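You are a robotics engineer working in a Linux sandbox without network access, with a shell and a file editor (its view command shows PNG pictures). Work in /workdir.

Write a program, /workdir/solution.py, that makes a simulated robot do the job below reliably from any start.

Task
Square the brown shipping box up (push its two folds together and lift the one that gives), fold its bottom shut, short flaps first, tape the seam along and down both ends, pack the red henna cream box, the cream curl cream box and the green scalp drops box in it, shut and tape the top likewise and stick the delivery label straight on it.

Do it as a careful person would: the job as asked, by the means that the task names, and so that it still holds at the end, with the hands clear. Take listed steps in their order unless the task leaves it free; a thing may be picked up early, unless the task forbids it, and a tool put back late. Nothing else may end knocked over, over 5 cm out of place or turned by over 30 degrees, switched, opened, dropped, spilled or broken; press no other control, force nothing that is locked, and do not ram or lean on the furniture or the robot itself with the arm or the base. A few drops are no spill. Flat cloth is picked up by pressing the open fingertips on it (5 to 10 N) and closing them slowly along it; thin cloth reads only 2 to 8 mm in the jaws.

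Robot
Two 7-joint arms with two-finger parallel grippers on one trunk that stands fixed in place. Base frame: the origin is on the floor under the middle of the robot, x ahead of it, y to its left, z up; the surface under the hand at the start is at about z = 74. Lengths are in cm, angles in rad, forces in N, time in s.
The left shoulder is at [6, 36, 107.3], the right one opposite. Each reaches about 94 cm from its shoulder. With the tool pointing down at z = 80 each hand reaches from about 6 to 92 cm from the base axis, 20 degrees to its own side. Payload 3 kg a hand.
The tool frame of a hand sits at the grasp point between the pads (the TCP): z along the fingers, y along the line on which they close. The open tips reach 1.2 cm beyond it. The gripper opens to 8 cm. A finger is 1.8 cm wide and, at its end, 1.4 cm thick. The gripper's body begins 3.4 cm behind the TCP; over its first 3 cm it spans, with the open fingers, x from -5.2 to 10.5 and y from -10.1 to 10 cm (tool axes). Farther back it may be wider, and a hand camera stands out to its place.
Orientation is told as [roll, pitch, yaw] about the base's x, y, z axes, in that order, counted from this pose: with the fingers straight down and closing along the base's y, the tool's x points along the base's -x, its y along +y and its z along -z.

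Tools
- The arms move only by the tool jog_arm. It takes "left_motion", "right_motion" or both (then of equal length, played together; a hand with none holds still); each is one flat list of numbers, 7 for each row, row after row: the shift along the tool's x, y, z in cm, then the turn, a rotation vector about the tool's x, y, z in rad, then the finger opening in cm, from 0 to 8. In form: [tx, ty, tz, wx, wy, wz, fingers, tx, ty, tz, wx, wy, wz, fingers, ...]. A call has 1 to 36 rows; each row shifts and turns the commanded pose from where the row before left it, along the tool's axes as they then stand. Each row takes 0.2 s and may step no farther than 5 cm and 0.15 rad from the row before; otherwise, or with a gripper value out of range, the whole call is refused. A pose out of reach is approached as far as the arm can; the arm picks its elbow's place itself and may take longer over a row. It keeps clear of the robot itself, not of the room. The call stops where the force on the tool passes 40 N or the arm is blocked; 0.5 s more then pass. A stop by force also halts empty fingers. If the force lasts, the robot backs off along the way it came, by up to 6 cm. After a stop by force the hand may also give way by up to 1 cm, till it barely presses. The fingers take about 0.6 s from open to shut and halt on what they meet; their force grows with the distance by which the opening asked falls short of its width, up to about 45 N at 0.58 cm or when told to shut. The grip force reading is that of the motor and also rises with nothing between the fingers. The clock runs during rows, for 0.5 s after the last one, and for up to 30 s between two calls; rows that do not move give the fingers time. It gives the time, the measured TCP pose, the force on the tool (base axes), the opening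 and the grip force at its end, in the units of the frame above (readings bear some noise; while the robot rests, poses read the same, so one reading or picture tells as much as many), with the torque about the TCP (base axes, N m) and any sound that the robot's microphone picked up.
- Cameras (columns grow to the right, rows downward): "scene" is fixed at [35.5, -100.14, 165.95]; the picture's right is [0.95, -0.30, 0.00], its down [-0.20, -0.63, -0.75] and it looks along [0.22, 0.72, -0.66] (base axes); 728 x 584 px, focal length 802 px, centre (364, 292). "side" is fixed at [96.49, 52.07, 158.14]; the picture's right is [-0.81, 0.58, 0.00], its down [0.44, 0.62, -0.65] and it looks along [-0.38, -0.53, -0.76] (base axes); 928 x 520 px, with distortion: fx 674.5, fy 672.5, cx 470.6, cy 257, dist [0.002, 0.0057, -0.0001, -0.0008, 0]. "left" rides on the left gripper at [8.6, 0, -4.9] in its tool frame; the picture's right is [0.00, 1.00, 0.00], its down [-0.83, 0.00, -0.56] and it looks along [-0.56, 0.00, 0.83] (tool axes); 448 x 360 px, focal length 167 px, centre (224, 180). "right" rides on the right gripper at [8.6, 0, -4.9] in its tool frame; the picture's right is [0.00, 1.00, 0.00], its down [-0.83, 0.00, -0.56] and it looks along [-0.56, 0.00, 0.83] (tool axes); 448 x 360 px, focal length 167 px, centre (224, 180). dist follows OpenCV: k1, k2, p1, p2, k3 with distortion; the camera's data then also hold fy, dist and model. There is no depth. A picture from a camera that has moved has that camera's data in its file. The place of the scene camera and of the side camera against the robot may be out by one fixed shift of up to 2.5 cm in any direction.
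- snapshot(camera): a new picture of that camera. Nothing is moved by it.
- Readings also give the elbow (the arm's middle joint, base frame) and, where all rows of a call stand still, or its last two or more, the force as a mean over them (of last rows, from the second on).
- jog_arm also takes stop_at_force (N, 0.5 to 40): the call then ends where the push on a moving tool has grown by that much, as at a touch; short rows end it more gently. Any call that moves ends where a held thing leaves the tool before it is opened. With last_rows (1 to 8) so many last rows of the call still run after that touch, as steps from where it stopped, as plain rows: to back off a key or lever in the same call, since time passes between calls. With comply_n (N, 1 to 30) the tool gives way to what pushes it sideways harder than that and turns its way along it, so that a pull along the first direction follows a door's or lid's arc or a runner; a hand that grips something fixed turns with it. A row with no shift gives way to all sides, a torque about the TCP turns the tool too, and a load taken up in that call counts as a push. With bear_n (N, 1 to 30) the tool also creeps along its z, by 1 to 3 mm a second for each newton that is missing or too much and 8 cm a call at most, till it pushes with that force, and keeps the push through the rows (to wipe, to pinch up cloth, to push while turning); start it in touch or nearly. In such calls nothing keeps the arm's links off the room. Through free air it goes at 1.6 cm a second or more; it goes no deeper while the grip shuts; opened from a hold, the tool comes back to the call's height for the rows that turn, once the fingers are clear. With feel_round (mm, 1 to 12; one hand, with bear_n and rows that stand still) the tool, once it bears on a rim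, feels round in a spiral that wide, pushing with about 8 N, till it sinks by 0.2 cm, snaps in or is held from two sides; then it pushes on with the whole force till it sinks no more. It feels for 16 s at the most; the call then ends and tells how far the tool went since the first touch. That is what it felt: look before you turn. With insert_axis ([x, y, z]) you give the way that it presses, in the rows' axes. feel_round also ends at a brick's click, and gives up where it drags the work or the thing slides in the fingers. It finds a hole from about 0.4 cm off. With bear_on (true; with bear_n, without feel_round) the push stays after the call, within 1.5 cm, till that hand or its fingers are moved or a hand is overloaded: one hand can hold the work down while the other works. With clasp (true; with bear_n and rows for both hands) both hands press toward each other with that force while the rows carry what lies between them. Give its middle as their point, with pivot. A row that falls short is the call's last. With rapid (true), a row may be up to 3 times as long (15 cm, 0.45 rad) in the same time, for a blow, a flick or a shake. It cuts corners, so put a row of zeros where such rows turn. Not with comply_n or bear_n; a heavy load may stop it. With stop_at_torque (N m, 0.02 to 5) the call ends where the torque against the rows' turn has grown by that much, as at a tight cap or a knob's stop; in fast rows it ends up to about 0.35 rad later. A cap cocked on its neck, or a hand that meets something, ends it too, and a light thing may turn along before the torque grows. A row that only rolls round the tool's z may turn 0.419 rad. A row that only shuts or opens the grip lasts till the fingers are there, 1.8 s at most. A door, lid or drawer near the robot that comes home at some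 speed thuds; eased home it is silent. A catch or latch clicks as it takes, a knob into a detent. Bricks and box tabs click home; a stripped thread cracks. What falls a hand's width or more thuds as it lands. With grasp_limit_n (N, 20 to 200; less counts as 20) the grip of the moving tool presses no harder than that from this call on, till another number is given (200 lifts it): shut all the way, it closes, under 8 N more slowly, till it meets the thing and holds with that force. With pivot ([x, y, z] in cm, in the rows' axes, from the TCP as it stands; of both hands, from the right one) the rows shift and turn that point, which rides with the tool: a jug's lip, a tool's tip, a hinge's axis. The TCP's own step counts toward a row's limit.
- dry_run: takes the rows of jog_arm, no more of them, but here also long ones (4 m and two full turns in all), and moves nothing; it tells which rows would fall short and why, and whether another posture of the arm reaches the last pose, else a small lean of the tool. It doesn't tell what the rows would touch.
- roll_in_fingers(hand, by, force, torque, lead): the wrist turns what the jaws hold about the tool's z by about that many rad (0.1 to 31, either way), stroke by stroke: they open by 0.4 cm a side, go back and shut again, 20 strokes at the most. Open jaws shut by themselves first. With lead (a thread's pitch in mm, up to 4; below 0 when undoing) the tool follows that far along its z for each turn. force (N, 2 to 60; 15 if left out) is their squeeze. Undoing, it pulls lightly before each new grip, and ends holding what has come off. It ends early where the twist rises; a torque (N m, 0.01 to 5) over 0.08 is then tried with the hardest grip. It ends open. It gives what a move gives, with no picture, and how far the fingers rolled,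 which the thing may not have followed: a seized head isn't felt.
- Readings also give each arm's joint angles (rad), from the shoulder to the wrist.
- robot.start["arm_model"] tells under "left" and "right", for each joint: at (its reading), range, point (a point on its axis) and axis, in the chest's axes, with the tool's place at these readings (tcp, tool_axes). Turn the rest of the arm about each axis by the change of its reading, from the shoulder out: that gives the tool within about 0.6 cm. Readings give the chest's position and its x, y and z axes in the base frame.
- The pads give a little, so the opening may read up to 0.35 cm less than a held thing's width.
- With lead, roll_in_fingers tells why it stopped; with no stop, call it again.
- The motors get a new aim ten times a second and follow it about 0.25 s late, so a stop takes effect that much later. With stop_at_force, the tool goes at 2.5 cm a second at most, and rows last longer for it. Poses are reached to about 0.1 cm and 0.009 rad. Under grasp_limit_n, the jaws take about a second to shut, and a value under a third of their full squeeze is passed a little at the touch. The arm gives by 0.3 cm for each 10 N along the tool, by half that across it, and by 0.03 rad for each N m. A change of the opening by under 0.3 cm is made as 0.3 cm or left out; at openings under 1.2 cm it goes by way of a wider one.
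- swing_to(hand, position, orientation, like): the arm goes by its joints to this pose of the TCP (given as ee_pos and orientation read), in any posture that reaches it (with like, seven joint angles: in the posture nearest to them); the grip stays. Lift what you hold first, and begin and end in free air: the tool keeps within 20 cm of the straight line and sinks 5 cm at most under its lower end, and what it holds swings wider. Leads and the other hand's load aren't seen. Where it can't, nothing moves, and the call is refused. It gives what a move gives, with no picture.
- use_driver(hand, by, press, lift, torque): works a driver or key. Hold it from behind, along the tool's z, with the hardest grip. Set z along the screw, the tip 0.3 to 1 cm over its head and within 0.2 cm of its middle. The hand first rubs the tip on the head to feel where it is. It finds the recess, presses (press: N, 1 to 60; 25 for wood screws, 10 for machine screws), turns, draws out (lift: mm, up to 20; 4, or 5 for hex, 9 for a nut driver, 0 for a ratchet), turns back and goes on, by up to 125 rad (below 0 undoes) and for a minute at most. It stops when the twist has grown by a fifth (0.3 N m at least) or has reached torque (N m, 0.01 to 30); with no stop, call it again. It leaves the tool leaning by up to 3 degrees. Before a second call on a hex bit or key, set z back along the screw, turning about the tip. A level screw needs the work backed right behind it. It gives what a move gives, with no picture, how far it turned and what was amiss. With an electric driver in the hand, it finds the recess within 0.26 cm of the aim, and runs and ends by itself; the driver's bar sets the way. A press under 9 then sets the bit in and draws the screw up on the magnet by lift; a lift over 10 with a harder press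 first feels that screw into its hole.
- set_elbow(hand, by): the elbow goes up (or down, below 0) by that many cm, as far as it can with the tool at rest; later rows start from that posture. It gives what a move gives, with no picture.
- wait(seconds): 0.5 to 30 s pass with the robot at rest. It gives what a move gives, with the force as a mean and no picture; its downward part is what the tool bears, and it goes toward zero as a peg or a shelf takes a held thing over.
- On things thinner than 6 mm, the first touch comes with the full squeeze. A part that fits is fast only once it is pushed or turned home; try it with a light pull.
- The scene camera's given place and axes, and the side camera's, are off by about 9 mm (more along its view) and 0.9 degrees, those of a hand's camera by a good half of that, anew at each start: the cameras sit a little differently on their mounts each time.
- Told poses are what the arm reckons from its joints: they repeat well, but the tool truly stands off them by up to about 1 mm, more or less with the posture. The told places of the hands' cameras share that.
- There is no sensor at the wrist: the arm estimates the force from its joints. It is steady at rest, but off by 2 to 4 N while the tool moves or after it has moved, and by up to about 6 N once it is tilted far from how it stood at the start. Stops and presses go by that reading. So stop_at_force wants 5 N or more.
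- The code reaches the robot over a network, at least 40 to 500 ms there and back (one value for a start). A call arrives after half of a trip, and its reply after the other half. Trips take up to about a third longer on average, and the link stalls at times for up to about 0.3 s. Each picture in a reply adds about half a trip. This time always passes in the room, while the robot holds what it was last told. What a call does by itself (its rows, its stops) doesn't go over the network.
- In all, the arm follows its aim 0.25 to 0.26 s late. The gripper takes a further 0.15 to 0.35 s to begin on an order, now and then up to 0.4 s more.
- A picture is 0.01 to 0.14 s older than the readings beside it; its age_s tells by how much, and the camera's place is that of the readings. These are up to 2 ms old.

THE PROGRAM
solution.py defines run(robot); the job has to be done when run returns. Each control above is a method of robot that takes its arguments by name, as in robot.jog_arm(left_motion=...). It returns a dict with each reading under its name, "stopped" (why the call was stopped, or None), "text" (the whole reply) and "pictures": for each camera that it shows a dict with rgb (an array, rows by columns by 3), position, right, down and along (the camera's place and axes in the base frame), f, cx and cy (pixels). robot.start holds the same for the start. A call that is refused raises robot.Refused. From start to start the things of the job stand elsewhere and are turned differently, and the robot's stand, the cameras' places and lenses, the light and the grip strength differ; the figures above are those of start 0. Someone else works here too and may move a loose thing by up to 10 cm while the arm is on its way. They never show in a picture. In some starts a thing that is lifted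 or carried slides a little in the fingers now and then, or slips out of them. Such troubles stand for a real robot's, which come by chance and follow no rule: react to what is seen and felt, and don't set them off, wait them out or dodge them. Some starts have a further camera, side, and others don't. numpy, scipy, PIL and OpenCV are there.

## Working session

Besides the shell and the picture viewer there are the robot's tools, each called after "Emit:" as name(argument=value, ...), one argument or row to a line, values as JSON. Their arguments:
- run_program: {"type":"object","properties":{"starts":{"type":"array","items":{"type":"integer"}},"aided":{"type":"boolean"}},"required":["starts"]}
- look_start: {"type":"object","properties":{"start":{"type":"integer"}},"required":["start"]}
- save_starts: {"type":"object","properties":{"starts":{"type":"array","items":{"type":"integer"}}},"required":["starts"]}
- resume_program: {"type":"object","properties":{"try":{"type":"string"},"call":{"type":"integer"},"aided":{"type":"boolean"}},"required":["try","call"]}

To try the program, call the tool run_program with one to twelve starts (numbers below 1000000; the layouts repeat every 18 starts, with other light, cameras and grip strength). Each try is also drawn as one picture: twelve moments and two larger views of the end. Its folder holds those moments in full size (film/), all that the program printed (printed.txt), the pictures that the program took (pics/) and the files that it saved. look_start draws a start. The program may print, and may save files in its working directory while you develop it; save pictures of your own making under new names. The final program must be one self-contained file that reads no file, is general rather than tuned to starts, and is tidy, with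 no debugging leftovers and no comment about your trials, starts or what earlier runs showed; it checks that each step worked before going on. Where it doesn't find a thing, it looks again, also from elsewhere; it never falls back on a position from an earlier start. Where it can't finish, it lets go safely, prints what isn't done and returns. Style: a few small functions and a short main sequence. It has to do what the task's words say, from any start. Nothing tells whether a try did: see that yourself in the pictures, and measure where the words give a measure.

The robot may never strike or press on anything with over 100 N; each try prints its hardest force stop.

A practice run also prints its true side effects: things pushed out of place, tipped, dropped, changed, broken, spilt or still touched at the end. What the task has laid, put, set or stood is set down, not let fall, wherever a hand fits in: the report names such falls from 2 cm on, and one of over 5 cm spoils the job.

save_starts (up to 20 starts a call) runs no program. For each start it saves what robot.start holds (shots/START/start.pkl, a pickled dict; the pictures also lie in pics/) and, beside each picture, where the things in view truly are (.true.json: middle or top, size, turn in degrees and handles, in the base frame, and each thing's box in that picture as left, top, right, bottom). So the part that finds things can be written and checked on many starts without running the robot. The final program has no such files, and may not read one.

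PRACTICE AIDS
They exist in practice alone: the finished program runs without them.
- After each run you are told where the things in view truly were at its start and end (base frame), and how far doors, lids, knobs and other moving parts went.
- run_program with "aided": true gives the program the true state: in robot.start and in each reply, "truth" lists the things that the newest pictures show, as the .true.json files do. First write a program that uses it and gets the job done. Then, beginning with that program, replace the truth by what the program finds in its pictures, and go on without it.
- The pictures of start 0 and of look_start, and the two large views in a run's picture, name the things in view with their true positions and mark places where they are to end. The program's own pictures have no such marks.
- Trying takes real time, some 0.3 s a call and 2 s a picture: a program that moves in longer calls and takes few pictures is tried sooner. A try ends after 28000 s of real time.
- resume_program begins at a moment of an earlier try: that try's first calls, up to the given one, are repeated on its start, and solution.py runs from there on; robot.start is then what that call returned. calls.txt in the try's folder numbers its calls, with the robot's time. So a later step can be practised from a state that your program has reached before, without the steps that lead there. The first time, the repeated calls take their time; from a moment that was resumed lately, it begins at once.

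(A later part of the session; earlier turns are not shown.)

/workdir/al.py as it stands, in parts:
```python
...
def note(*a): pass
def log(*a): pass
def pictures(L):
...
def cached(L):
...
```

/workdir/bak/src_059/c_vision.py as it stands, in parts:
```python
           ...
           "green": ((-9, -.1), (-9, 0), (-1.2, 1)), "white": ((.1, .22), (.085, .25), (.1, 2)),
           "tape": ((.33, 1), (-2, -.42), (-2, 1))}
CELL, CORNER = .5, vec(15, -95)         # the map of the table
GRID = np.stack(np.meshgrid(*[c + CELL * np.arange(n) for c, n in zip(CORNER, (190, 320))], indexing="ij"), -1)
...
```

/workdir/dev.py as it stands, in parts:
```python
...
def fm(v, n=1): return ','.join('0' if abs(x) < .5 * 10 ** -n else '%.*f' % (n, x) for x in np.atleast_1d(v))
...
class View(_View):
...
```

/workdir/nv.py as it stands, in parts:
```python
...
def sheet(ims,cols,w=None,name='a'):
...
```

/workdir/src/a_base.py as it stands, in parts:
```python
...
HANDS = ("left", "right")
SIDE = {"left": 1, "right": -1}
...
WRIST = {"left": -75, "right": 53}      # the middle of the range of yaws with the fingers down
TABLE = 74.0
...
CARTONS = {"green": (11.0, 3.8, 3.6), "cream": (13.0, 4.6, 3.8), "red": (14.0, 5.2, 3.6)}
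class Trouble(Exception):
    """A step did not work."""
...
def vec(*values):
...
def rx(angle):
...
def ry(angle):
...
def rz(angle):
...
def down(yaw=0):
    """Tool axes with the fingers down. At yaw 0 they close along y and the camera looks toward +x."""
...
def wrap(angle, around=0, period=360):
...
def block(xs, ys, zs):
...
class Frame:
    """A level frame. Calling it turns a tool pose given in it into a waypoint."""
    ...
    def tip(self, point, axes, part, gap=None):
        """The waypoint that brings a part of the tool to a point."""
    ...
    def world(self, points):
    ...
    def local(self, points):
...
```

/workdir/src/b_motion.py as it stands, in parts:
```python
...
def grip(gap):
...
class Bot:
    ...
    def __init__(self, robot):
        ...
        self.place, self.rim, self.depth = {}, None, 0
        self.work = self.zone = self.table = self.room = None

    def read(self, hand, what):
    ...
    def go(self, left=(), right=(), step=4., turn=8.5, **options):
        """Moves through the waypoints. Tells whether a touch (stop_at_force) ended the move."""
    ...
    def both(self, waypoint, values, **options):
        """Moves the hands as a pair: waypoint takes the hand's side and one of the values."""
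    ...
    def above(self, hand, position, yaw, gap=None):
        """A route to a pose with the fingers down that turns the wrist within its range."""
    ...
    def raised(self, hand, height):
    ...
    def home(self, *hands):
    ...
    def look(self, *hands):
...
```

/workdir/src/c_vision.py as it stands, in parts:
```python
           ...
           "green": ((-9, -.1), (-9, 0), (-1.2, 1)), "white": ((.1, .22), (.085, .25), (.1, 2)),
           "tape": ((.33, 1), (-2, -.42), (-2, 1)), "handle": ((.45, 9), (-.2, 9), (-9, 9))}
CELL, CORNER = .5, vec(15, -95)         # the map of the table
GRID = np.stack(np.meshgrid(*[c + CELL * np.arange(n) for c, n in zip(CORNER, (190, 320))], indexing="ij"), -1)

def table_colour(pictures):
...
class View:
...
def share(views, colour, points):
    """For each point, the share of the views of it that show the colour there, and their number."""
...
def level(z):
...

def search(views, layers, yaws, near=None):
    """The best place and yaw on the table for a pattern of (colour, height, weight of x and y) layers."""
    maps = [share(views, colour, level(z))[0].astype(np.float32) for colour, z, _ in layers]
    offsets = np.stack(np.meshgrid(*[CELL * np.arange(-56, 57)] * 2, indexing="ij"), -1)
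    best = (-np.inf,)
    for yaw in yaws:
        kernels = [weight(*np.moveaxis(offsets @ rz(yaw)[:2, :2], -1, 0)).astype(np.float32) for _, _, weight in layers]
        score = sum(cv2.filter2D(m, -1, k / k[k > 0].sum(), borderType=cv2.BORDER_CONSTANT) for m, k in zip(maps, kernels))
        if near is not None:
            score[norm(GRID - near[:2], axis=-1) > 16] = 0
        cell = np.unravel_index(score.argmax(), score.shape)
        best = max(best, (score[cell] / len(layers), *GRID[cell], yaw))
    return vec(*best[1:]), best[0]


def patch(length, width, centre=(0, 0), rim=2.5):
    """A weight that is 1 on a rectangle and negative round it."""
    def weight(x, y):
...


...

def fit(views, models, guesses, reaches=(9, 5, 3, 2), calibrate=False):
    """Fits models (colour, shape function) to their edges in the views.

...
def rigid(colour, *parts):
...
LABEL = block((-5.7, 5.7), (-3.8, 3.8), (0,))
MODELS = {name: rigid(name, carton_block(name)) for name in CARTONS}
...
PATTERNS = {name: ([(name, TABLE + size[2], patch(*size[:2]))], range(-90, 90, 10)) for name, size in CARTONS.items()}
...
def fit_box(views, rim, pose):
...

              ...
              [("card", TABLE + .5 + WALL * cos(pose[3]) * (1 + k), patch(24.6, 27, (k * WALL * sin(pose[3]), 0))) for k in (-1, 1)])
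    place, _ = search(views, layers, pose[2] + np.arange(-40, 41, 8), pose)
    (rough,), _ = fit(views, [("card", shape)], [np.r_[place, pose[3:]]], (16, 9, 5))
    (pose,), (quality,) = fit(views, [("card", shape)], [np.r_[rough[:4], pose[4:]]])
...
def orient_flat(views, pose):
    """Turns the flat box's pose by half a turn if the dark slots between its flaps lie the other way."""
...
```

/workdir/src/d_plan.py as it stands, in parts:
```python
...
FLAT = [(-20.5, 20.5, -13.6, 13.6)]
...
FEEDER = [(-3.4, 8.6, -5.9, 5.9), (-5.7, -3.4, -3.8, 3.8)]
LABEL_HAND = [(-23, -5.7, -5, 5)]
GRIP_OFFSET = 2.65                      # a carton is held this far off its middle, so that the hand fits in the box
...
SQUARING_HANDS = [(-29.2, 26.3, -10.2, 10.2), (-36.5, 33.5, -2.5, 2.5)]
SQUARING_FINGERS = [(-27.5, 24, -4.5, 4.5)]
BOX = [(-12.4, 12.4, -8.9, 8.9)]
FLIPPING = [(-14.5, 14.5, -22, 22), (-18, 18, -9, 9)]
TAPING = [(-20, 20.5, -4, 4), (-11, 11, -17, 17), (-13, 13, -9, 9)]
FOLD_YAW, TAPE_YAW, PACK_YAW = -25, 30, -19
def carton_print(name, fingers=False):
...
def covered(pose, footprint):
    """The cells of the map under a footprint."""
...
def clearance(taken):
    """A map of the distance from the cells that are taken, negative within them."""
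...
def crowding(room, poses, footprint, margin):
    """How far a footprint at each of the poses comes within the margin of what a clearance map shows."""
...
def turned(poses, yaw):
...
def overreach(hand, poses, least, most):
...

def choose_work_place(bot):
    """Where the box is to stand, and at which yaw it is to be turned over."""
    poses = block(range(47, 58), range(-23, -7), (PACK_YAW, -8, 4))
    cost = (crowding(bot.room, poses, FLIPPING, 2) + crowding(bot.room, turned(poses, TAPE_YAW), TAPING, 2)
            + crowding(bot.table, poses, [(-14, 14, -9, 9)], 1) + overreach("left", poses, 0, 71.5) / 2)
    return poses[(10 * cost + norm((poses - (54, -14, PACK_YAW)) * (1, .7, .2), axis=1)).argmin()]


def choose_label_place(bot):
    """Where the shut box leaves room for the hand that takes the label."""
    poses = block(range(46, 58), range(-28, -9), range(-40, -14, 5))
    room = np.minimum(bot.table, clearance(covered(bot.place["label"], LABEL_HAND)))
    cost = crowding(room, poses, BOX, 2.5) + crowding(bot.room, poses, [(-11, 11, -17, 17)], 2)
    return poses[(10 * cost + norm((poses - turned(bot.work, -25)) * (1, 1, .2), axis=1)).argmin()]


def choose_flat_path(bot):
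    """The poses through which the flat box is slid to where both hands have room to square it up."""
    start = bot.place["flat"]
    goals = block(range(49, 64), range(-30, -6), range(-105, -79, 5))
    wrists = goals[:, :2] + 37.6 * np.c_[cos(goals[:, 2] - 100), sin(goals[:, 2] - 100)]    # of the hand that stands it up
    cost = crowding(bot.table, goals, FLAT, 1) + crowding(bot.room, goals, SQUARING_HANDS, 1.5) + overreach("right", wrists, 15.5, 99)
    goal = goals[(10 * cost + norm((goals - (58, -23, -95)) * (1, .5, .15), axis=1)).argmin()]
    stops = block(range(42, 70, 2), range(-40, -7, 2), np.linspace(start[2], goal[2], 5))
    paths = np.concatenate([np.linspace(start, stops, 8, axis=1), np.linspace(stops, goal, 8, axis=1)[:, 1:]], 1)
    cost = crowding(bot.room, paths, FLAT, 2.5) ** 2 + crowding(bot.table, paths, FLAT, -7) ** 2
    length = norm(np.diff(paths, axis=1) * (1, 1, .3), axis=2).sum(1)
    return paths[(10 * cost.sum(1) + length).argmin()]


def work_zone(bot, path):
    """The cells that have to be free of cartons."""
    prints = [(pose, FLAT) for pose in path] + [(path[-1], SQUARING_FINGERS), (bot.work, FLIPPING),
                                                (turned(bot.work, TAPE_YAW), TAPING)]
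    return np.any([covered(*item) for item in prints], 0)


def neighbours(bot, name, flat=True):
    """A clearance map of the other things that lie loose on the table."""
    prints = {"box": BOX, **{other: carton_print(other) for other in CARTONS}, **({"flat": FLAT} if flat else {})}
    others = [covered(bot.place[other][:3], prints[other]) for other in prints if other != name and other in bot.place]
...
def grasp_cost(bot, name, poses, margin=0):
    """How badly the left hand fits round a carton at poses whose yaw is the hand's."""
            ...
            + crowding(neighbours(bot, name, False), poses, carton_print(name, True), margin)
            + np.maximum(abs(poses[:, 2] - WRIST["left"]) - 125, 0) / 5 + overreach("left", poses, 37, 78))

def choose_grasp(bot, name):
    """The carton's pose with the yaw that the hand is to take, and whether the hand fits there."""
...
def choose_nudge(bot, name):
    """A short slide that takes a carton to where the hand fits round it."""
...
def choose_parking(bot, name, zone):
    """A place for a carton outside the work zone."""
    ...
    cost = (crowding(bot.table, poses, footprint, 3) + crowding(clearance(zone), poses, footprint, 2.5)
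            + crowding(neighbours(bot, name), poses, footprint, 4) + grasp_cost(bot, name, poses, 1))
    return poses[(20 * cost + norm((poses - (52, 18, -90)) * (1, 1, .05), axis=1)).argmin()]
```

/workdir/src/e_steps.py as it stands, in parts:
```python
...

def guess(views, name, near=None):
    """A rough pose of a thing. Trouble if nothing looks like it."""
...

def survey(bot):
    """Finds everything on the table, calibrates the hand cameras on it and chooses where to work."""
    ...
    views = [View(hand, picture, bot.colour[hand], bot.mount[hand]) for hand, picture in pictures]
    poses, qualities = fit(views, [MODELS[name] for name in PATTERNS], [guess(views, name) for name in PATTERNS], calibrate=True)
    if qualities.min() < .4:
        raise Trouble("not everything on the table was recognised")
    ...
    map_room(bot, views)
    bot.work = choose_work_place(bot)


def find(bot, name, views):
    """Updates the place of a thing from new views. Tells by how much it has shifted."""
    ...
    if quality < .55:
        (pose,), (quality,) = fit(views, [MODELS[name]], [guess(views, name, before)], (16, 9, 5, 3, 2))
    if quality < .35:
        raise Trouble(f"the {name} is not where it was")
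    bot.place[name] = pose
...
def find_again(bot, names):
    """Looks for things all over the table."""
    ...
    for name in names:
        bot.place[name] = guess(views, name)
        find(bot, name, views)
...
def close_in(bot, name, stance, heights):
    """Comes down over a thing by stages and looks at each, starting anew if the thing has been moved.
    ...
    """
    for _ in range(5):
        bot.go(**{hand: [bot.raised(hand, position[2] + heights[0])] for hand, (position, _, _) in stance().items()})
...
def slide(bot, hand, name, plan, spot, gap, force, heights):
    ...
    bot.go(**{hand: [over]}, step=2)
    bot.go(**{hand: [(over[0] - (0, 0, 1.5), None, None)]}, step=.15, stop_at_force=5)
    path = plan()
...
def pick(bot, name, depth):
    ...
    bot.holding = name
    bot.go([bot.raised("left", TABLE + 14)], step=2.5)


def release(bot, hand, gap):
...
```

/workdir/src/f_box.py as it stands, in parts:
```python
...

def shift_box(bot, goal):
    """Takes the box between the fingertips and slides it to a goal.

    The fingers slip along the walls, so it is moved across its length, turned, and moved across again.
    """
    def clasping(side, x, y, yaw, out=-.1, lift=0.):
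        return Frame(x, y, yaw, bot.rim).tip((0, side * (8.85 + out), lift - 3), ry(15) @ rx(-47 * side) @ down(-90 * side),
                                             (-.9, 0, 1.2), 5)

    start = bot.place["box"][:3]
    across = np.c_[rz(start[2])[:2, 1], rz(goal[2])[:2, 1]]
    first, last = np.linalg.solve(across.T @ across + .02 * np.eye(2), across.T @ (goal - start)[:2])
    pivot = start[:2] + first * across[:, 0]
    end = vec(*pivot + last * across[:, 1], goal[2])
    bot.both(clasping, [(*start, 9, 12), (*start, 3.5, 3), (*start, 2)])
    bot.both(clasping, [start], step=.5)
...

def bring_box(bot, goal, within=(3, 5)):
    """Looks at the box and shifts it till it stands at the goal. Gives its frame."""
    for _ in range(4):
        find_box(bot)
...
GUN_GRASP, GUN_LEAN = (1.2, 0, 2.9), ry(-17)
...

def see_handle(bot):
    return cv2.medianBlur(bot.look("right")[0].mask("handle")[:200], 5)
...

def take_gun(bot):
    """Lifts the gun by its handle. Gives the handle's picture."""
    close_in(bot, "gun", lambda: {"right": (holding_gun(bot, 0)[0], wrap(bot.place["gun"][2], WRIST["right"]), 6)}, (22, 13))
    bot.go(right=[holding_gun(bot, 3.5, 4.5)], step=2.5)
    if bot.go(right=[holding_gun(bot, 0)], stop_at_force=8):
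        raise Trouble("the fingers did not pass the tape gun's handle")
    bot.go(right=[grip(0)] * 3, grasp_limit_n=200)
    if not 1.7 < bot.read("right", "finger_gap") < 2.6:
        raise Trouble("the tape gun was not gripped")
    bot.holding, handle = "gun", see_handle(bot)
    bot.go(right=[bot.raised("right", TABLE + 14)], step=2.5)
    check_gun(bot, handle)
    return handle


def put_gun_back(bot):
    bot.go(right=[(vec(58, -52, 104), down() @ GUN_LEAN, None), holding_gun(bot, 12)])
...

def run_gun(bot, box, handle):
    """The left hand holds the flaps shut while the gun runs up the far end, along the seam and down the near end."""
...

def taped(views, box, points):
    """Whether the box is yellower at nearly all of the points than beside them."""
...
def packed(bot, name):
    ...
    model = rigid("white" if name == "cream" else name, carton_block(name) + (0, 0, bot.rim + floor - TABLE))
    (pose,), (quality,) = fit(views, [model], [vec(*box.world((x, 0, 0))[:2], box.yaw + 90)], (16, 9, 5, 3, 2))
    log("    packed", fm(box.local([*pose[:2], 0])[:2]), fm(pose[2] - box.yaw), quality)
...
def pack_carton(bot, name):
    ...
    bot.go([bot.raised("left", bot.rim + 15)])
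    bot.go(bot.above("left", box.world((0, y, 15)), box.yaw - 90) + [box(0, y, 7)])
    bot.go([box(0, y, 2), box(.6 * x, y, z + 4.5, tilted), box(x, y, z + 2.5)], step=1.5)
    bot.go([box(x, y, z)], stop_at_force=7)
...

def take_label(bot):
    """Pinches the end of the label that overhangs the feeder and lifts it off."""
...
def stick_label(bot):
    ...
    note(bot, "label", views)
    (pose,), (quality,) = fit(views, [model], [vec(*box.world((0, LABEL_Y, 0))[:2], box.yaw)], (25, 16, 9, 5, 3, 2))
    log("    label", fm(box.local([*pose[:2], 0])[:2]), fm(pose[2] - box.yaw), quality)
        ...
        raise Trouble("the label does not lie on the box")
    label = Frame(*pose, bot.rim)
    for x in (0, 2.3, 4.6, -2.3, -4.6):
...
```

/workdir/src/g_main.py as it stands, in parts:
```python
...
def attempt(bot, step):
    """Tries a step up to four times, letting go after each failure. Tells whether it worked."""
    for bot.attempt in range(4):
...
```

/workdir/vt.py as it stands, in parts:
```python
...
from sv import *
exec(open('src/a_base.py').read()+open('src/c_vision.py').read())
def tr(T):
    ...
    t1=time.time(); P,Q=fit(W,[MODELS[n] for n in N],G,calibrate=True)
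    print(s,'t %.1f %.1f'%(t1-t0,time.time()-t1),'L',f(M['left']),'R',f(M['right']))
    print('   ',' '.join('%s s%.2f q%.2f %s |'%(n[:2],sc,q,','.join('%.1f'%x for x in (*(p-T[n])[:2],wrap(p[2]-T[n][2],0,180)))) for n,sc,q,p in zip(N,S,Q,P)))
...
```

```bash
cd /workdir; cp -r src bak/src_071; python3 - <<'E'
import re
def sub(f,a,b,n=1):
    s=open('src/'+f).read(); assert s.count(a)>=1,(f,a); assert n==0 or s.count(a)==n,(f,a,s.count(a)); open('src/'+f,'w').write(s.replace(a,b))
def between(f,a,b,new):
    s=open('src/'+f).read(); i=s.index(a); j=s.index(b,i) if b else len(s); open('src/'+f,'w').write(s[:i]+new+s[j:])
# vision
between('c_vision.py','def search(','def patch(','''def search(views, layers, yaws, near=None):
    """Yields the poses on the table that best show a pattern of (colour, height, weight of x and y) layers."""
    maps = [share(views, colour, level(z))[0].astype(np.float32) for colour, z, _ in layers]
    offsets = np.stack(np.meshgrid(*[CELL * np.arange(-56, 57)] * 2, indexing="ij"), -1)
    scores = []
    for yaw in yaws:
        kernels = [weight(*np.moveaxis(offsets @ rz(yaw)[:2, :2], -1, 0)).astype(np.float32) for _, _, weight in layers]
        scores.append(np.mean([cv2.filter2D(m, -1, k / k[k > 0].sum(), borderType=cv2.BORDER_CONSTANT)
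                               for m, k in zip(maps, kernels)], 0))
    best = np.max(scores, 0) * (GRID[..., 0] < 96 if near is None else norm(GRID - near[:2], axis=-1) < 16)
    for _ in range(3):
        cell = np.unravel_index(best.argmax(), best.shape)
        yield vec(*GRID[cell], yaws[np.argmax([score[cell] for score in scores])])
        best[norm(GRID - GRID[cell], axis=-1) < 7] = 0


''')
sub('c_vision.py','''    place, _ = search(views, layers, pose[2] + np.arange(-40, 41, 8), pose)
''','''    place = next(search(views, layers, pose[2] + np.arange(-40, 41, 8), pose))
''')
sub('c_vision.py','''
           "tape": ((.33, 1), (-2, -.42), (-2, 1)), "handle": ((.45, 9), (-.2, 9), (-9, 9))}''','''
           "tape": ((.33, 1), (-2, -.42), (-2, 1))}''')
between('e_steps.py','def guess(','def survey(','''def locate(views, name, near=None):
    """Of the places that look like a thing, the one where its shape fits best. Gives the fit's quality and the pose."""
    fits = []
    for pose in search(views, *PATTERNS[name], near):
        (pose,), (quality,) = fit(views, [MODELS[name]], [orient_flat(views, pose) if name == "flat" else pose], WIDE)
        fits.append((quality, pose))
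        if quality > .5:
            break
    return max(fits, key=lambda result: result[0])


''')
sub('e_steps.py','[guess(views, name) for name in PATTERNS]','[locate(views, name)[1] for name in PATTERNS]')
sub('e_steps.py','''    bot.work = choose_work_place(bot)
''','''    bot.work, bot.taping = choose_work_place(bot), choose_taping_place(bot)
''')
sub('e_steps.py','''        (pose,), (quality,) = fit(views, [MODELS[name]], [guess(views, name, before)], (16, 9, 5, 3, 2))
    if quality < .35:
''','''        quality, pose = max((quality, pose), locate(views, name, before), key=lambda result: result[0])
    if quality < (.52 if name == "gun" else .35):
''')
sub('e_steps.py','''bot.place[name] = guess(views, name)''','''bot.place[name] = locate(views, name)[1]''')
sub('c_vision.py','''GRID = np.stack''','''WIDE = (16, 9, 5, 3, 2)                 # how far edges are sought, in pixels, from a rough guess on
GRID = np.stack''')
sub('c_vision.py','reaches=(9, 5, 3, 2)','reaches=WIDE[1:]')
sub('c_vision.py','[np.r_[place, pose[3:]]], (16, 9, 5))','[np.r_[place, pose[3:]]], WIDE[:3])')
sub('f_box.py','box.yaw + 90)], (16, 9, 5, 3, 2))','box.yaw + 90)], WIDE)')
sub('f_box.py','(25, 16, 9, 5, 3, 2)','(25, *WIDE)')
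sub('b_motion.py','self.work = self.zone =','self.work = self.taping = self.zone =')
# planning
sub('d_plan.py','''TAPING = [(-20, 20.5, -4, 4), (-11, 11, -17, 17), (-13, 13, -9, 9)]''','''SHIFTING = [(-12.5, 12.5, -9, 9), (-11, 11, -17, 17)]
TAPING = [(-36, 19, -4, 4), *SHIFTING]''')
sub('d_plan.py','''LABEL_HAND = [(-23, -5.7, -5, 5)]''','''LABEL_HAND = [(-23, -5.7, -5, 5), (-12, -4, -11, 11)]''')
between('d_plan.py','def choose_work_place(','def choose_flat_path(','''def choose_work_place(bot):
    """Where the box is to stand, and at which yaw it is to be turned over."""
    poses = block(range(47, 58), range(-23, -7), (PACK_YAW, -8, 4))
    cost = (crowding(bot.room, poses, FLIPPING, 2) + crowding(bot.room, turned(poses, FOLD_YAW), SHIFTING, 2)
            + crowding(bot.table, poses, [(-14, 14, -9, 9)], 1) + overreach("left", poses, 0, 71.5) / 2)
    return poses[(10 * cost + norm((poses - (55, -15, PACK_YAW)) * (1, .7, .2), axis=1)).argmin()]


def choose_taping_place(bot):
    """Where the tape gun has room at both ends of the box."""
    poses = block(range(53, 61), range(-25, -12), (TAPE_YAW,))
    cost = crowding(bot.room, poses, TAPING, 3) + overreach("right", poses, 52, 99) + overreach("left", poses, 0, 75) / 2
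    return poses[(10 * cost + norm(poses[:, :2] - (55.5, -16), axis=1)).argmin()]


def label_hand(bot):
    """The left hand takes the label unless that is too far for it."""
    return "right" if overreach("left", Frame(*bot.place["label"]).world((-20, 0, 0)), 0, 78) else "left"


def choose_label_place(bot):
    """Where the shut box leaves room for the hand that takes the label."""
    now, yaws = bot.place["box"][:3], range(-35, 31 if label_hand(bot) == "left" else -19, 5)
    poses = block(range(46, 59), range(-28, -9), yaws)
    room = np.minimum(bot.table, clearance(covered(bot.place["label"], LABEL_HAND)))
    cost = crowding(room, poses, BOX, 2.5) + crowding(bot.room, poses, SHIFTING, 2) + overreach("left", poses, 0, 75) / 2
    return poses[(10 * cost + norm((poses - now) * (1, 1, .1), axis=1)).argmin()]


def choose_box_path(bot, start, goal):
    """The poses through which the standing box gets to a goal by turns and two moves across its length."""
    paths = []
    for one, two in itertools.product((start[2], goal[2], FOLD_YAW, TAPE_YAW), repeat=2):
        across = np.array([rz(one)[:, 1], rz(two)[:, 1]])
        lengths = np.linalg.solve(across @ across.T + .02 * np.eye(2), across @ (goal - start))
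        middle, end = start + np.cumsum(lengths[:, None] * across, 0)
        stops = [start, turned(start, one), turned(middle, one), turned(middle, two), turned(end, two), turned(end, goal[2])]
        paths.append(np.linspace(stops[:-1], stops[1:], 7, axis=1).reshape(-1, 3))
    paths = np.array(paths)
    cost = crowding(bot.room, paths, SHIFTING, 2) + crowding(bot.table, paths, BOX, 0) + overreach("left", paths, 0, 77) / 2
    length = norm(np.diff(paths, axis=1) * (1, 1, .15), axis=2).sum(1)
    return paths[(10 * cost.max(1) + 6 * norm(paths[:, -1] - goal, axis=1) + length).argmin()]


''')
sub('d_plan.py','''    cost = crowding(bot.table, goals, FLAT, 1) + crowding(bot.room, goals, SQUARING_HANDS, 1.5) + overreach("right", wrists, 15.5, 99)
''','''    cost = (crowding(bot.table, goals, FLAT, 1) + crowding(bot.room, goals, FLAT, 3.5) + crowding(bot.room, goals, SQUARING_HANDS, 1.5)
            + overreach("right", wrists, 15.5, 99))
''')
between('d_plan.py','    prints = [(pose, FLAT) for pose in path]','    return np.any([covered(*item)','''    shifts = [*choose_box_path(bot, turned(bot.work, FOLD_YAW), bot.taping), *choose_box_path(bot, bot.taping, bot.work)]
    prints = [(path[-1], SQUARING_FINGERS), (bot.work, FLIPPING), (bot.taping, TAPING),
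              *[(pose, FLAT) for pose in path], *[(pose, BOX) for pose in shifts]]
''')
sub('d_plan.py','overreach("left", poses, 37, 78))','overreach("left", poses, 26, 78))')
sub('d_plan.py','''+ crowding(neighbours(bot, name), poses, footprint, 4) + grasp_cost(bot, name, poses, 1))''','''+ crowding(neighbours(bot, name), poses, footprint, 4) + grasp_cost(bot, name, poses, 1)
            + overreach("left", poses, 37, 99))''')
# steps
sub('e_steps.py','''[(over[0] - (0, 0, 1.5), None, None)]}, step=.15, stop_at_force=5)''','''[(over[0] - (0, 0, 1.3), None, None)]}, step=.06, stop_at_force=5)''')
between('f_box.py','def shift_box(','def bring_box(','''def shift_box(bot, goal):
    """Takes the box between the fingertips, which slip along its walls, and slides it toward a goal."""
    def clasping(side, x, y, yaw, out=-.1, lift=0.):
        return Frame(x, y, yaw, bot.rim).tip((0, side * (8.85 + out), lift - 3), ry(15) @ rx(-47 * side) @ down(-90 * side),
                                             (-.9, 0, 1.2), 5)

    start, *path, end = choose_box_path(bot, bot.place["box"][:3], goal)
    bot.both(clasping, [(*start, 9, 12), (*start, 3.5, 3), (*start, 2)])
    bot.both(clasping, [start], step=.5)
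    bot.both(clasping, [new for old, new in zip([start, *path], path) if norm(new - old) > .01] + [end], step=2, turn=6)
    bot.both(clasping, [(*end, 2.5), (*end, 5, 6), (*end, 9, 12)])
    bot.place["box"][:3] = end


''')
between('f_box.py','def see_handle(','def put_gun_back(','''def take_gun(bot):
    close_in(bot, "gun", lambda: {"right": (holding_gun(bot, 0)[0], wrap(bot.place["gun"][2], WRIST["right"]), 6)}, (22, 13))
    bot.go(right=[holding_gun(bot, 3.5, 4.5)], step=2.5)
    note(bot, "gun", bot.look("right"))
    if bot.go(right=[holding_gun(bot, 0)], stop_at_force=8):
        raise Trouble("the fingers did not pass the tape gun's handle")
    bot.go(right=[grip(0)] * 3, grasp_limit_n=200)
    if not 1.7 < bot.read("right", "finger_gap") < 2.6:
        raise Trouble("the tape gun was not gripped")
    bot.holding = "gun"
    bot.go(right=[bot.raised("right", TABLE + 14)], step=2.5)
    note(bot, "gun", bot.look("right"))


''')
between('f_box.py','def run_gun(','def taped(','''def run_gun(bot, box):
    """The left hand holds the flaps shut while the gun runs up the far end, along the seam and down the near end."""
    def rolling(*steps):
        return [box.tip((x, y, z), ry(-lean - 90) @ rx(-90) @ GUN_LEAN, roller) for x, z, lean, y in ((*step, 0)[:4] for step in steps)]

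    roller = ROLLER
    bot.go([box(-9, 10, 14, ry(-8) @ down(), 8), box(-9, 0, 12), box(-9, 0, 7)], [(vec(58, -52, 104), down() @ GUN_LEAN, None)])
    bot.go([box(-9, 0, .9)], step=1)
    bot.go(right=rolling((0, 0, 15, -24), (8, 4, 20, -10), (15.5, 3, 18), (14.5, -4.2, 8)), step=3, turn=7)
    # A weak grip presses the roller hard enough only while the gun keeps giving way in it.
    give = np.interp(bot.read("right", "grip_force"), (24, 36), (2.4, 0))
    bot.go(right=rolling((12.3, -4.2, 8), (12.1 - give, -.3, 8)), step=1.4)
    bot.go(right=rolling((13.4, 0, 8), (13.3, 1.8, 6), (12.5, 2.9, 4), (11.3, 2.9, 4)), step=.8)
    if not bot.go(right=rolling((11.3, 0, 4)), step=.3, stop_at_force=8):
        raise Trouble("the tape gun has slid in the fingers")
    position, axes = bot.pose("right")
    roller = ROLLER - vec(box.local(position + axes @ ROLLER)[2] - 1.65, 0, 0) @ GUN_LEAN       # as felt on the top
    log("    roller", fm(box.local(position + axes @ ROLLER), 2))
    bot.go([box(-9, 0, .9)], rolling((11.2, 1.15, 4), (2.5, 1.15, 4)), step=1)
    bot.go([box(-9, 0, 5), box(-9, 12, 8, rx(-15) @ down(-45)), box(-2, 10, 5, rx(-17) @ down(-90)), box(-1, 7.6, 2.5)])
    bot.go([box(-1, 7.6, .95)], step=.5)
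    bot.go(right=rolling((-11.9, 1.15, 4), (-12.8, 1.4, 10), (-13.7, .8, 45), (-13.7, -.3, 84)), step=1, turn=7)
    bot.go(right=rolling((-12.8, -.4, 84), (-12.75, -3.6, 84)), step=.8)
    bot.go(right=rolling((-14, -3.6, 80), (-16, -3.6, 58), (-18.5, -3.6, 25), (-19, -3.6, 10), (-19, 3, 10)), step=1, turn=7)
    bot.go([box(-1, 10, 8), box(-1, 20, 16)], rolling((-10, 3, 15, -22)), step=3)


def tape(bot):
    if bot.attempt:
        find_again(bot, ["gun"])
    box = bring_box(bot, bot.taping, (2.5, 5))
    bot.home(*HANDS)
    take_gun(bot)
    run_gun(bot, box)
    put_gun_back(bot)
    check_tape(bot)


''')
between('f_box.py','def take_label(','    label = Frame(*pose, bot.rim)','''def take_label(bot, hand):
    """Pinches the end of the label that overhangs the feeder and lifts it off."""
    def pinching(x, height, gap=None, lean=50):
        return Frame(*bot.place["label"], TABLE + 7.5).tip((x - 5.7, 0, height), ry(-lean) @ down(-90 * SIDE[hand]), (0, 0, 1.2), gap)

    bot.home(*HANDS)
    bot.go(**{hand: [pinching(-9, 17, 4, 25)]})
    for _ in range(3):
        bot.go(**{hand: [pinching(-1, 9)]})
        if find(bot, "label", bot.look(hand)) < 1:
            break
    bot.go(**{hand: [pinching(-1, .3), pinching(1.7, .3)]}, step=1.5)
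    bot.go(**{hand: [pinching(1.7, .5, 2), pinching(1.7, .9, 0), grip(0), grip(0)]}, grasp_limit_n=200)
    bot.holding = "label"
    bot.go(**{hand: [pinching(1.7, 3), pinching(1.7, 8), pinching(-2, 15)]}, step=1)
    views = bot.look(hand)
    note(bot, "label", views)
    if share(views, "white", Frame(*bot.place["label"], TABLE).world(block(range(-2, 5), range(-3, 4), (7.5,))))[0].mean() > .35:
        raise Trouble("the label stayed on the feeder")


def lay_label(bot, hand, box):
    """Lays the label along one half of the top, far end first."""
    def laying(x, height, pitch, gap=None):
        return box.tip((x, LABEL_Y, height + .3), ry(pitch - 90) @ down(-90 * SIDE[hand]), (0, 0, 1.2), gap)

    bot.go(**{hand: [laying(-1, 14, 50), laying(-.9, 8, 35)]}, step=3)
    bot.go(**{hand: [laying(-.8, 6.8, 36), laying(-1.9, 5.5, 45), laying(-2.6, 4, 52), laying(-3, 2.4, 58), laying(-3.2, 2, 64)]}, step=.7)
    bot.holding = None
    bot.go(**{hand: [grip(2)] * 5})
    bot.go(**{hand: [laying(-5.5, 2.3, 64), laying(-8, 4, 64), laying(-10, 8, 64), laying(-8, 14, 90)]}, step=1.2)


def stick_label(bot):
    """Puts the label on the box, looks where it lies and presses it on."""
    hand, box = label_hand(bot), bring_box(bot, choose_label_place(bot))
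    take_label(bot, hand)
    lay_label(bot, hand, box)
    bot.home(*HANDS)
    bot.go([box(0, LABEL_Y, 15, down(), 3.5), box(0, LABEL_Y, 9)])
    views, model = bot.look("left"), rigid("white", LABEL + (0, 0, bot.rim + .3 - TABLE))
    note(bot, "label", views)
    (pose,), (quality,) = fit(views, [model], [vec(*box.world((0, LABEL_Y, 0))[:2], box.yaw)], (25, *WIDE))
    log("    label", fm(box.local([*pose[:2], 0])[:2]), fm(pose[2] - box.yaw), quality)
    if quality < .5:
        raise Trouble("the label does not lie on the box")
''')
sub('f_box.py','''    bot.go(bot.above("left", box.world((0, y, 15)), box.yaw - 90) + [box(0, y, 7)])
''','''    bot.go(bot.above("left", box.world((0, y, 15)), box.yaw - 90))
    note(bot, "held_" + name, bot.look("left"))
    bot.go([box(0, y, 7)])
''')
sub('e_steps.py','''    bot.go([bot.raised("left", TABLE + 14)], step=2.5)
''','''    bot.go([bot.raised("left", TABLE + 14)], step=2.5)
    note(bot, "held_" + name, bot.look("left"))
''')
sub('g_main.py','range(4)','range(5)'); sub('g_main.py','four times','five times')
E
cat > pl.py <<'E'
exec(open('/workdir/al.py').read())
f=lambda v:','.join('%.0f'%x for x in v)
def draw(im,pose,fp,col):
    for a,b,c,d in fp:
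        q=Frame(*pose[:3]).world([(a,c,0),(b,c,0),(b,d,0),(a,d,0)])[:,:2]
        cv2.polylines(im,[((q-CORNER)/CELL*1.5).astype(int)[:,::-1].copy()],True,col,1)
def plan(s):
    bot=cached(s); t=time.time(); bot.work,bot.taping=choose_work_place(bot),choose_taping_place(bot); path=choose_flat_path(bot); zone=work_zone(bot,path)
    im=np.dstack([(bot.table>0)*80+(bot.room>0)*60+zone*40]*3).astype('u1'); im=cv2.resize(im,None,fx=1.5,fy=1.5)
    for p in path[[0,14]]: draw(im,p,FLAT,(255,160,0))
    draw(im,bot.work,FLIPPING,(0,0,255)); draw(im,bot.taping,TAPING,(255,255,0)); draw(im,bot.place['label'],FEEDER+LABEL_HAND,(255,255,255))
    o=''
    for n in CARTONS: draw(im,bot.place[n],carton_print(n),(255,0,0))
    for k in range(4):
        w=[n for n in CARTONS if crowding(clearance(zone), bot.place[n], carton_print(n), .7)]
        if not w: break
        n=max(w,key=lambda name: bot.place[name][1] + 99 * choose_grasp(bot, name)[1])
        if not choose_grasp(bot,n)[1]: o+=' NUDGE '+f(choose_nudge(bot,n)[-1]-bot.place[n])
        bot.place[n]=choose_parking(bot,n,zone); o+=' %s>%s'%(n[0:2],f(bot.place[n])); draw(im,bot.place[n],carton_print(n),(0,255,0))
    del bot.place['flat']; bot.place['box']=turned(bot.work,PACK_YAW)
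    for n in CARTONS:
        if not choose_grasp(bot,n)[1]: o+=' late NUDGE %s '%n+f(choose_nudge(bot,n)[-1]-bot.place[n])
    bot.place['box']=bot.taping; lab=choose_label_place(bot); draw(im,lab,BOX,(255,0,255)); c=''
    for a,b in ((turned(bot.work,FOLD_YAW),bot.taping),(bot.taping,bot.work),(bot.taping,lab)):
        P=choose_box_path(bot,a,b); c+=' %.1f/%.0f'%(bot and 2-crowding(bot.room,P,SHIFTING,2).max(),norm(np.diff(P,axis=0)[:,:2],axis=1).sum())+('!%.1f'%norm(P[-1]-b) if norm(P[-1]-b)>1 else '')
    print(s,'W',f(bot.work),'%.1f'%(3-crowding(bot.room,bot.work,FLIPPING,3)),'T',f(bot.taping[:2]),'%.1f'%(3-crowding(bot.room,bot.taping,TAPING,3)),'L',label_hand(bot)[0],f(lab),'sh',c,'flat',f(path[-1]),'%.1f %.1f'%(4-crowding(bot.room,path[-1],FLAT,4),3-crowding(bot.room,path,FLAT,3).max()),o)
    im=im[::-1,::-1].copy(); cv2.putText(im,str(s),(4,16),0,.6,(255,255,0),2); return im[:,60:440]
sheet([plan(s) for s in (map(int,sys.argv[1:]) if sys.argv[1:] else range(18))],4)
E
time python3 pl.py
```

```text
0 W 54,-16,4 2.2 T 55,-17 3.0 L l 52,-23,-10 sh  2.0/2 2.0/2 2.0/7 flat 56,-25,-90 3.5 1.0  re>46,25,-150
1 W 55,-15,-19 3.0 T 55,-16 3.0 L l 55,-16,30 sh  2.0/1 2.0/1 2.0/0 flat 58,-23,-95 4.0 1.1  re>52,25,0 cr>38,18,-90
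2 W 55,-15,-19 3.0 T 55,-16 3.0 L l 55,-16,30 sh  2.0/1 2.0/1 2.0/0 flat 54,-13,-105 4.0 -1.4  re>55,26,-60Traceback (most recent call last):
  File "/workdir/pl.py", line 28, in <module>
    sheet([plan(s) for s in (map(int,sys.argv[1:]) if sys.argv[1:] else range(18))],4)
           ~~~~^^^
  File "/workdir/pl.py", line 8, in plan
    bot=cached(s); t=time.time(); bot.work,bot.taping=choose_work_place(bot),choose_taping_place(bot); path=choose_flat_path(bot); zone=work_zone(bot,path)
  File "<string>", line 23, in cached
  File "<string>", line 17, in do_survey
  File "<string>", line 656, in survey
Trouble: not everything on the table was recognised

real	0m33.155s
user	0m33.051s
sys	0m0.685s
```

```bash
cd /workdir; cat > t.py <<'E'
exec(open('/workdir/al.py').read())
TN=dict(red='red henna cream box', cream='cream curl cream box', green='green scalp drops box', label='delivery label')
for L in map(int,sys.argv[1:]):
    P,T=pictures(L); col={h:table_colour([p for s,p in P if s==h]) for h in HANDS}; V=[View(h,p,col[h],np.zeros(6)) for h,p in P]
    for n in ('cream','label'):
        o=''
        for pose in search(V,*PATTERNS[n]):
            (p,),(q,)=fit(V,[MODELS[n]],[pose],WIDE); o+=' | %s -> %s q%.2f'%(fm(pose,0),fm(p),q)
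        print(L,n,T[TN[n]]['centre'][:2],T[TN[n]]['yaw']+90,o)
E
python3 t.py 3 6 16
```

```text
3 cream [47.7, 14.0] 128.0  | 48,14,-60 -> 48.6,14.7,-52.7 q0.30 | 86,-39,-90 -> 88.1,-40.5,-91.4 q0.36 | 44,20,-50 -> 44.9,19.0,-49.2 q0.15
3 label [77.9, 1.1] 6.0  | 78,2,10 -> 77.8,1.3,6.3 q0.58 | 89,-28,40 -> 88.1,-29.4,46.0 q0.15 | 92,-39,-80 -> 93.0,-38.9,-90.4 q0.35
6 cream [52.9, 6.6] 264.0  | 53,6,-90 -> 53.1,6.2,-95.1 q0.47 | 52,-0,80 -> 53.0,5.0,84.2 q0.40 | 54,14,80 -> 53.7,11.6,83.6 q0.24
6 label [80.2, 2.8] -3.0  | 80,2,-10 -> 80.7,2.6,-7.0 q0.35 | 91,-26,-10 -> 90.7,-25.8,-9.1 q0.37 | 96,-40,10 -> 98.5,-40.4,7.6 q0.17
16 cream [57.1, 3.3] 9.0  | 57,4,10 -> 57.1,3.4,9.6 q0.45 | 50,2,10 -> 50.9,2.3,10.1 q0.17 | 64,4,10 -> 66.4,5.0,9.4 q0.14
16 label [86.2, -8.3] 12.0  | 86,-8,10 -> 86.3,-7.5,11.2 q0.54 | 94,-40,0 -> 92.4,-40.5,-4.1 q0.28 | 96,-26,0 -> 95.7,-23.9,-2.4 q0.28
```

```bash
cd /workdir; cat > ed.py <<'E'
def sub(f,a,b,n=1):
    s=open('/workdir/src/'+f).read(); assert s.count(a)>=1,(f,a); assert n==0 or s.count(a)==n,(f,a,s.count(a)); open('/workdir/src/'+f,'w').write(s.replace(a,b))
def between(f,a,b,new):
    s=open('/workdir/src/'+f).read(); i=s.index(a); j=s.index(b,i) if b else len(s); open('/workdir/src/'+f,'w').write(s[:i]+new+s[j:])
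E
python3 - <<'E'
exec(open('/workdir/ed.py').read())
sub('e_steps.py','def locate(views, name, near=None):','def locate(views, name, near=None, enough=.55):')
sub('e_steps.py','        if quality > .5:\n            break','        if quality >= enough:\n            break')
between('e_steps.py','    poses, qualities = fit(views, [MODELS[name] for name in PATTERNS]','    if qualities.min() < .4','''    models = [MODELS[name] for name in PATTERNS]
    poses, qualities = fit(views, models, [locate(views, name, enough=0)[1] for name in PATTERNS], calibrate=True)
    if qualities.min() < .55:
        poses, qualities = fit(views, models, [locate(views, name)[1] for name in PATTERNS], calibrate=True)
''')
E
rm -f st/lay*.pkl; time python3 pl.py
```

```text
0 W 54,-16,4 2.2 T 55,-17 3.0 L l 52,-23,-10 sh  2.0/2 2.0/2 2.0/7 flat 56,-25,-90 3.5 1.0  re>46,25,-150
1 W 55,-15,-19 3.0 T 55,-16 3.0 L l 55,-16,30 sh  2.0/1 2.0/1 2.0/0 flat 58,-23,-95 4.0 1.1  re>52,25,0 cr>38,18,-90
2 W 55,-15,-19 3.0 T 55,-16 3.0 L l 55,-16,30 sh  2.0/1 2.0/1 2.0/0 flat 54,-13,-105 4.0 -1.4  re>55,26,-60
3 W 53,-12,-8 2.3 T 55,-16 3.0 L l 53,-19,10 sh  2.0/5 2.0/5 2.0/4 flat 57,-26,-95 3.5 -0.3  cr>52,20,-90 gr>61,18,-90 re>43,22,-90
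4 W 54,-15,-19 2.1 T 55,-16 3.0 L l 48,-20,25 sh  2.0/2 2.0/2 2.0/15 flat 57,-22,-95 3.8 3.0  cr>52,19,-90 NUDGE -3,0,0 re>43,20,-90
5 W 55,-15,-19 3.0 T 55,-16 3.0 L l 54,-17,30 sh  2.0/1 2.0/1 2.0/0!1.4 flat 58,-23,-95 4.0 3.0  re>52,19,-60
6 W 55,-15,-8 2.1 T 55,-16 3.0 L l 55,-17,25 sh  2.0/1 2.0/1 2.0/1 flat 58,-24,-95 3.9 1.1  cr>48,18,-90 NUDGE 0,0,0 re>38,18,-90
7 W 55,-15,-19 3.0 T 55,-16 3.0 L l 55,-16,30 sh  2.0/1 2.0/1 2.0/0 flat 55,-17,-100 4.0 3.0  re>46,20,-90 late NUDGE green -1,2,0
8 W 55,-15,-19 3.0 T 55,-16 3.0 L r 51,-17,-20 sh  2.0/1 2.0/1 2.0/9 flat 58,-23,-95 4.0 3.0  gr>52,19,-90 cr>43,18,-90
9 W 55,-15,-19 3.0 T 55,-16 3.0 L l 55,-16,30 sh  2.0/1 2.0/1 2.0/0 flat 56,-22,-105 3.6 -1.4  re>43,24,-90
10 W 54,-16,-19 2.2 T 55,-16 3.0 L l 55,-19,-5 sh  2.0/2 2.0/2 2.0/3 flat 55,-15,-85 3.8 2.0  cr>50,19,-150 re>48,28,-150
11 W 55,-15,-19 3.0 T 55,-16 3.0 L l 55,-16,30 sh  2.0/1 2.0/1 2.0/0 flat 58,-23,-100 4.0 3.0  cr>48,20,-90 re>38,18,-90
12 W 55,-15,-19 3.0 T 55,-16 3.0 L l 55,-16,30 sh  2.0/1 2.0/1 2.0/0 flat 58,-23,-95 4.0 2.6  late NUDGE red -2,1,0
13 W 47,-19,4 2.8 T 56,-22 3.0 L l 52,-23,0 sh  2.0/7!6.3 2.0/29!1.3 -1.0/14 flat 49,-21,-80 3.8 2.3  re>61,19,-120 late NUDGE cream 0,9,0
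14 W 50,-19,-19 2.4 T 55,-16 3.0 L l 55,-18,10 sh  1.1/5!3.3 0.9/4!3.8 1.7/2!1.0 flat 57,-27,-80 4.0 3.0  cr>58,20,-60 re>42,22,-150
15 W 54,-15,-8 3.0 T 55,-16 3.0 L l 53,-20,5 sh  2.0/2 2.0/2 2.0/4 flat 58,-23,-85 4.0 1.4  cr>60,18,-90 re>49,31,-30
16 W 55,-15,-19 3.0 T 55,-16 3.0 L l 50,-21,10 sh  2.0/1 2.0/1 2.0/11 flat 58,-23,-95 4.0 0.0  cr>52,19,-120 re>43,22,-120 late NUDGE green -1,2,0
17 W 54,-17,-8 2.0 T 55,-16 3.0 L l 55,-20,-5 sh  2.0/2 2.0/3 2.0/4 flat 54,-21,-100 4.0 2.9  re>48,18,-90
real	2m9.585s
user	2m12.297s
sys	0m2.673s
```

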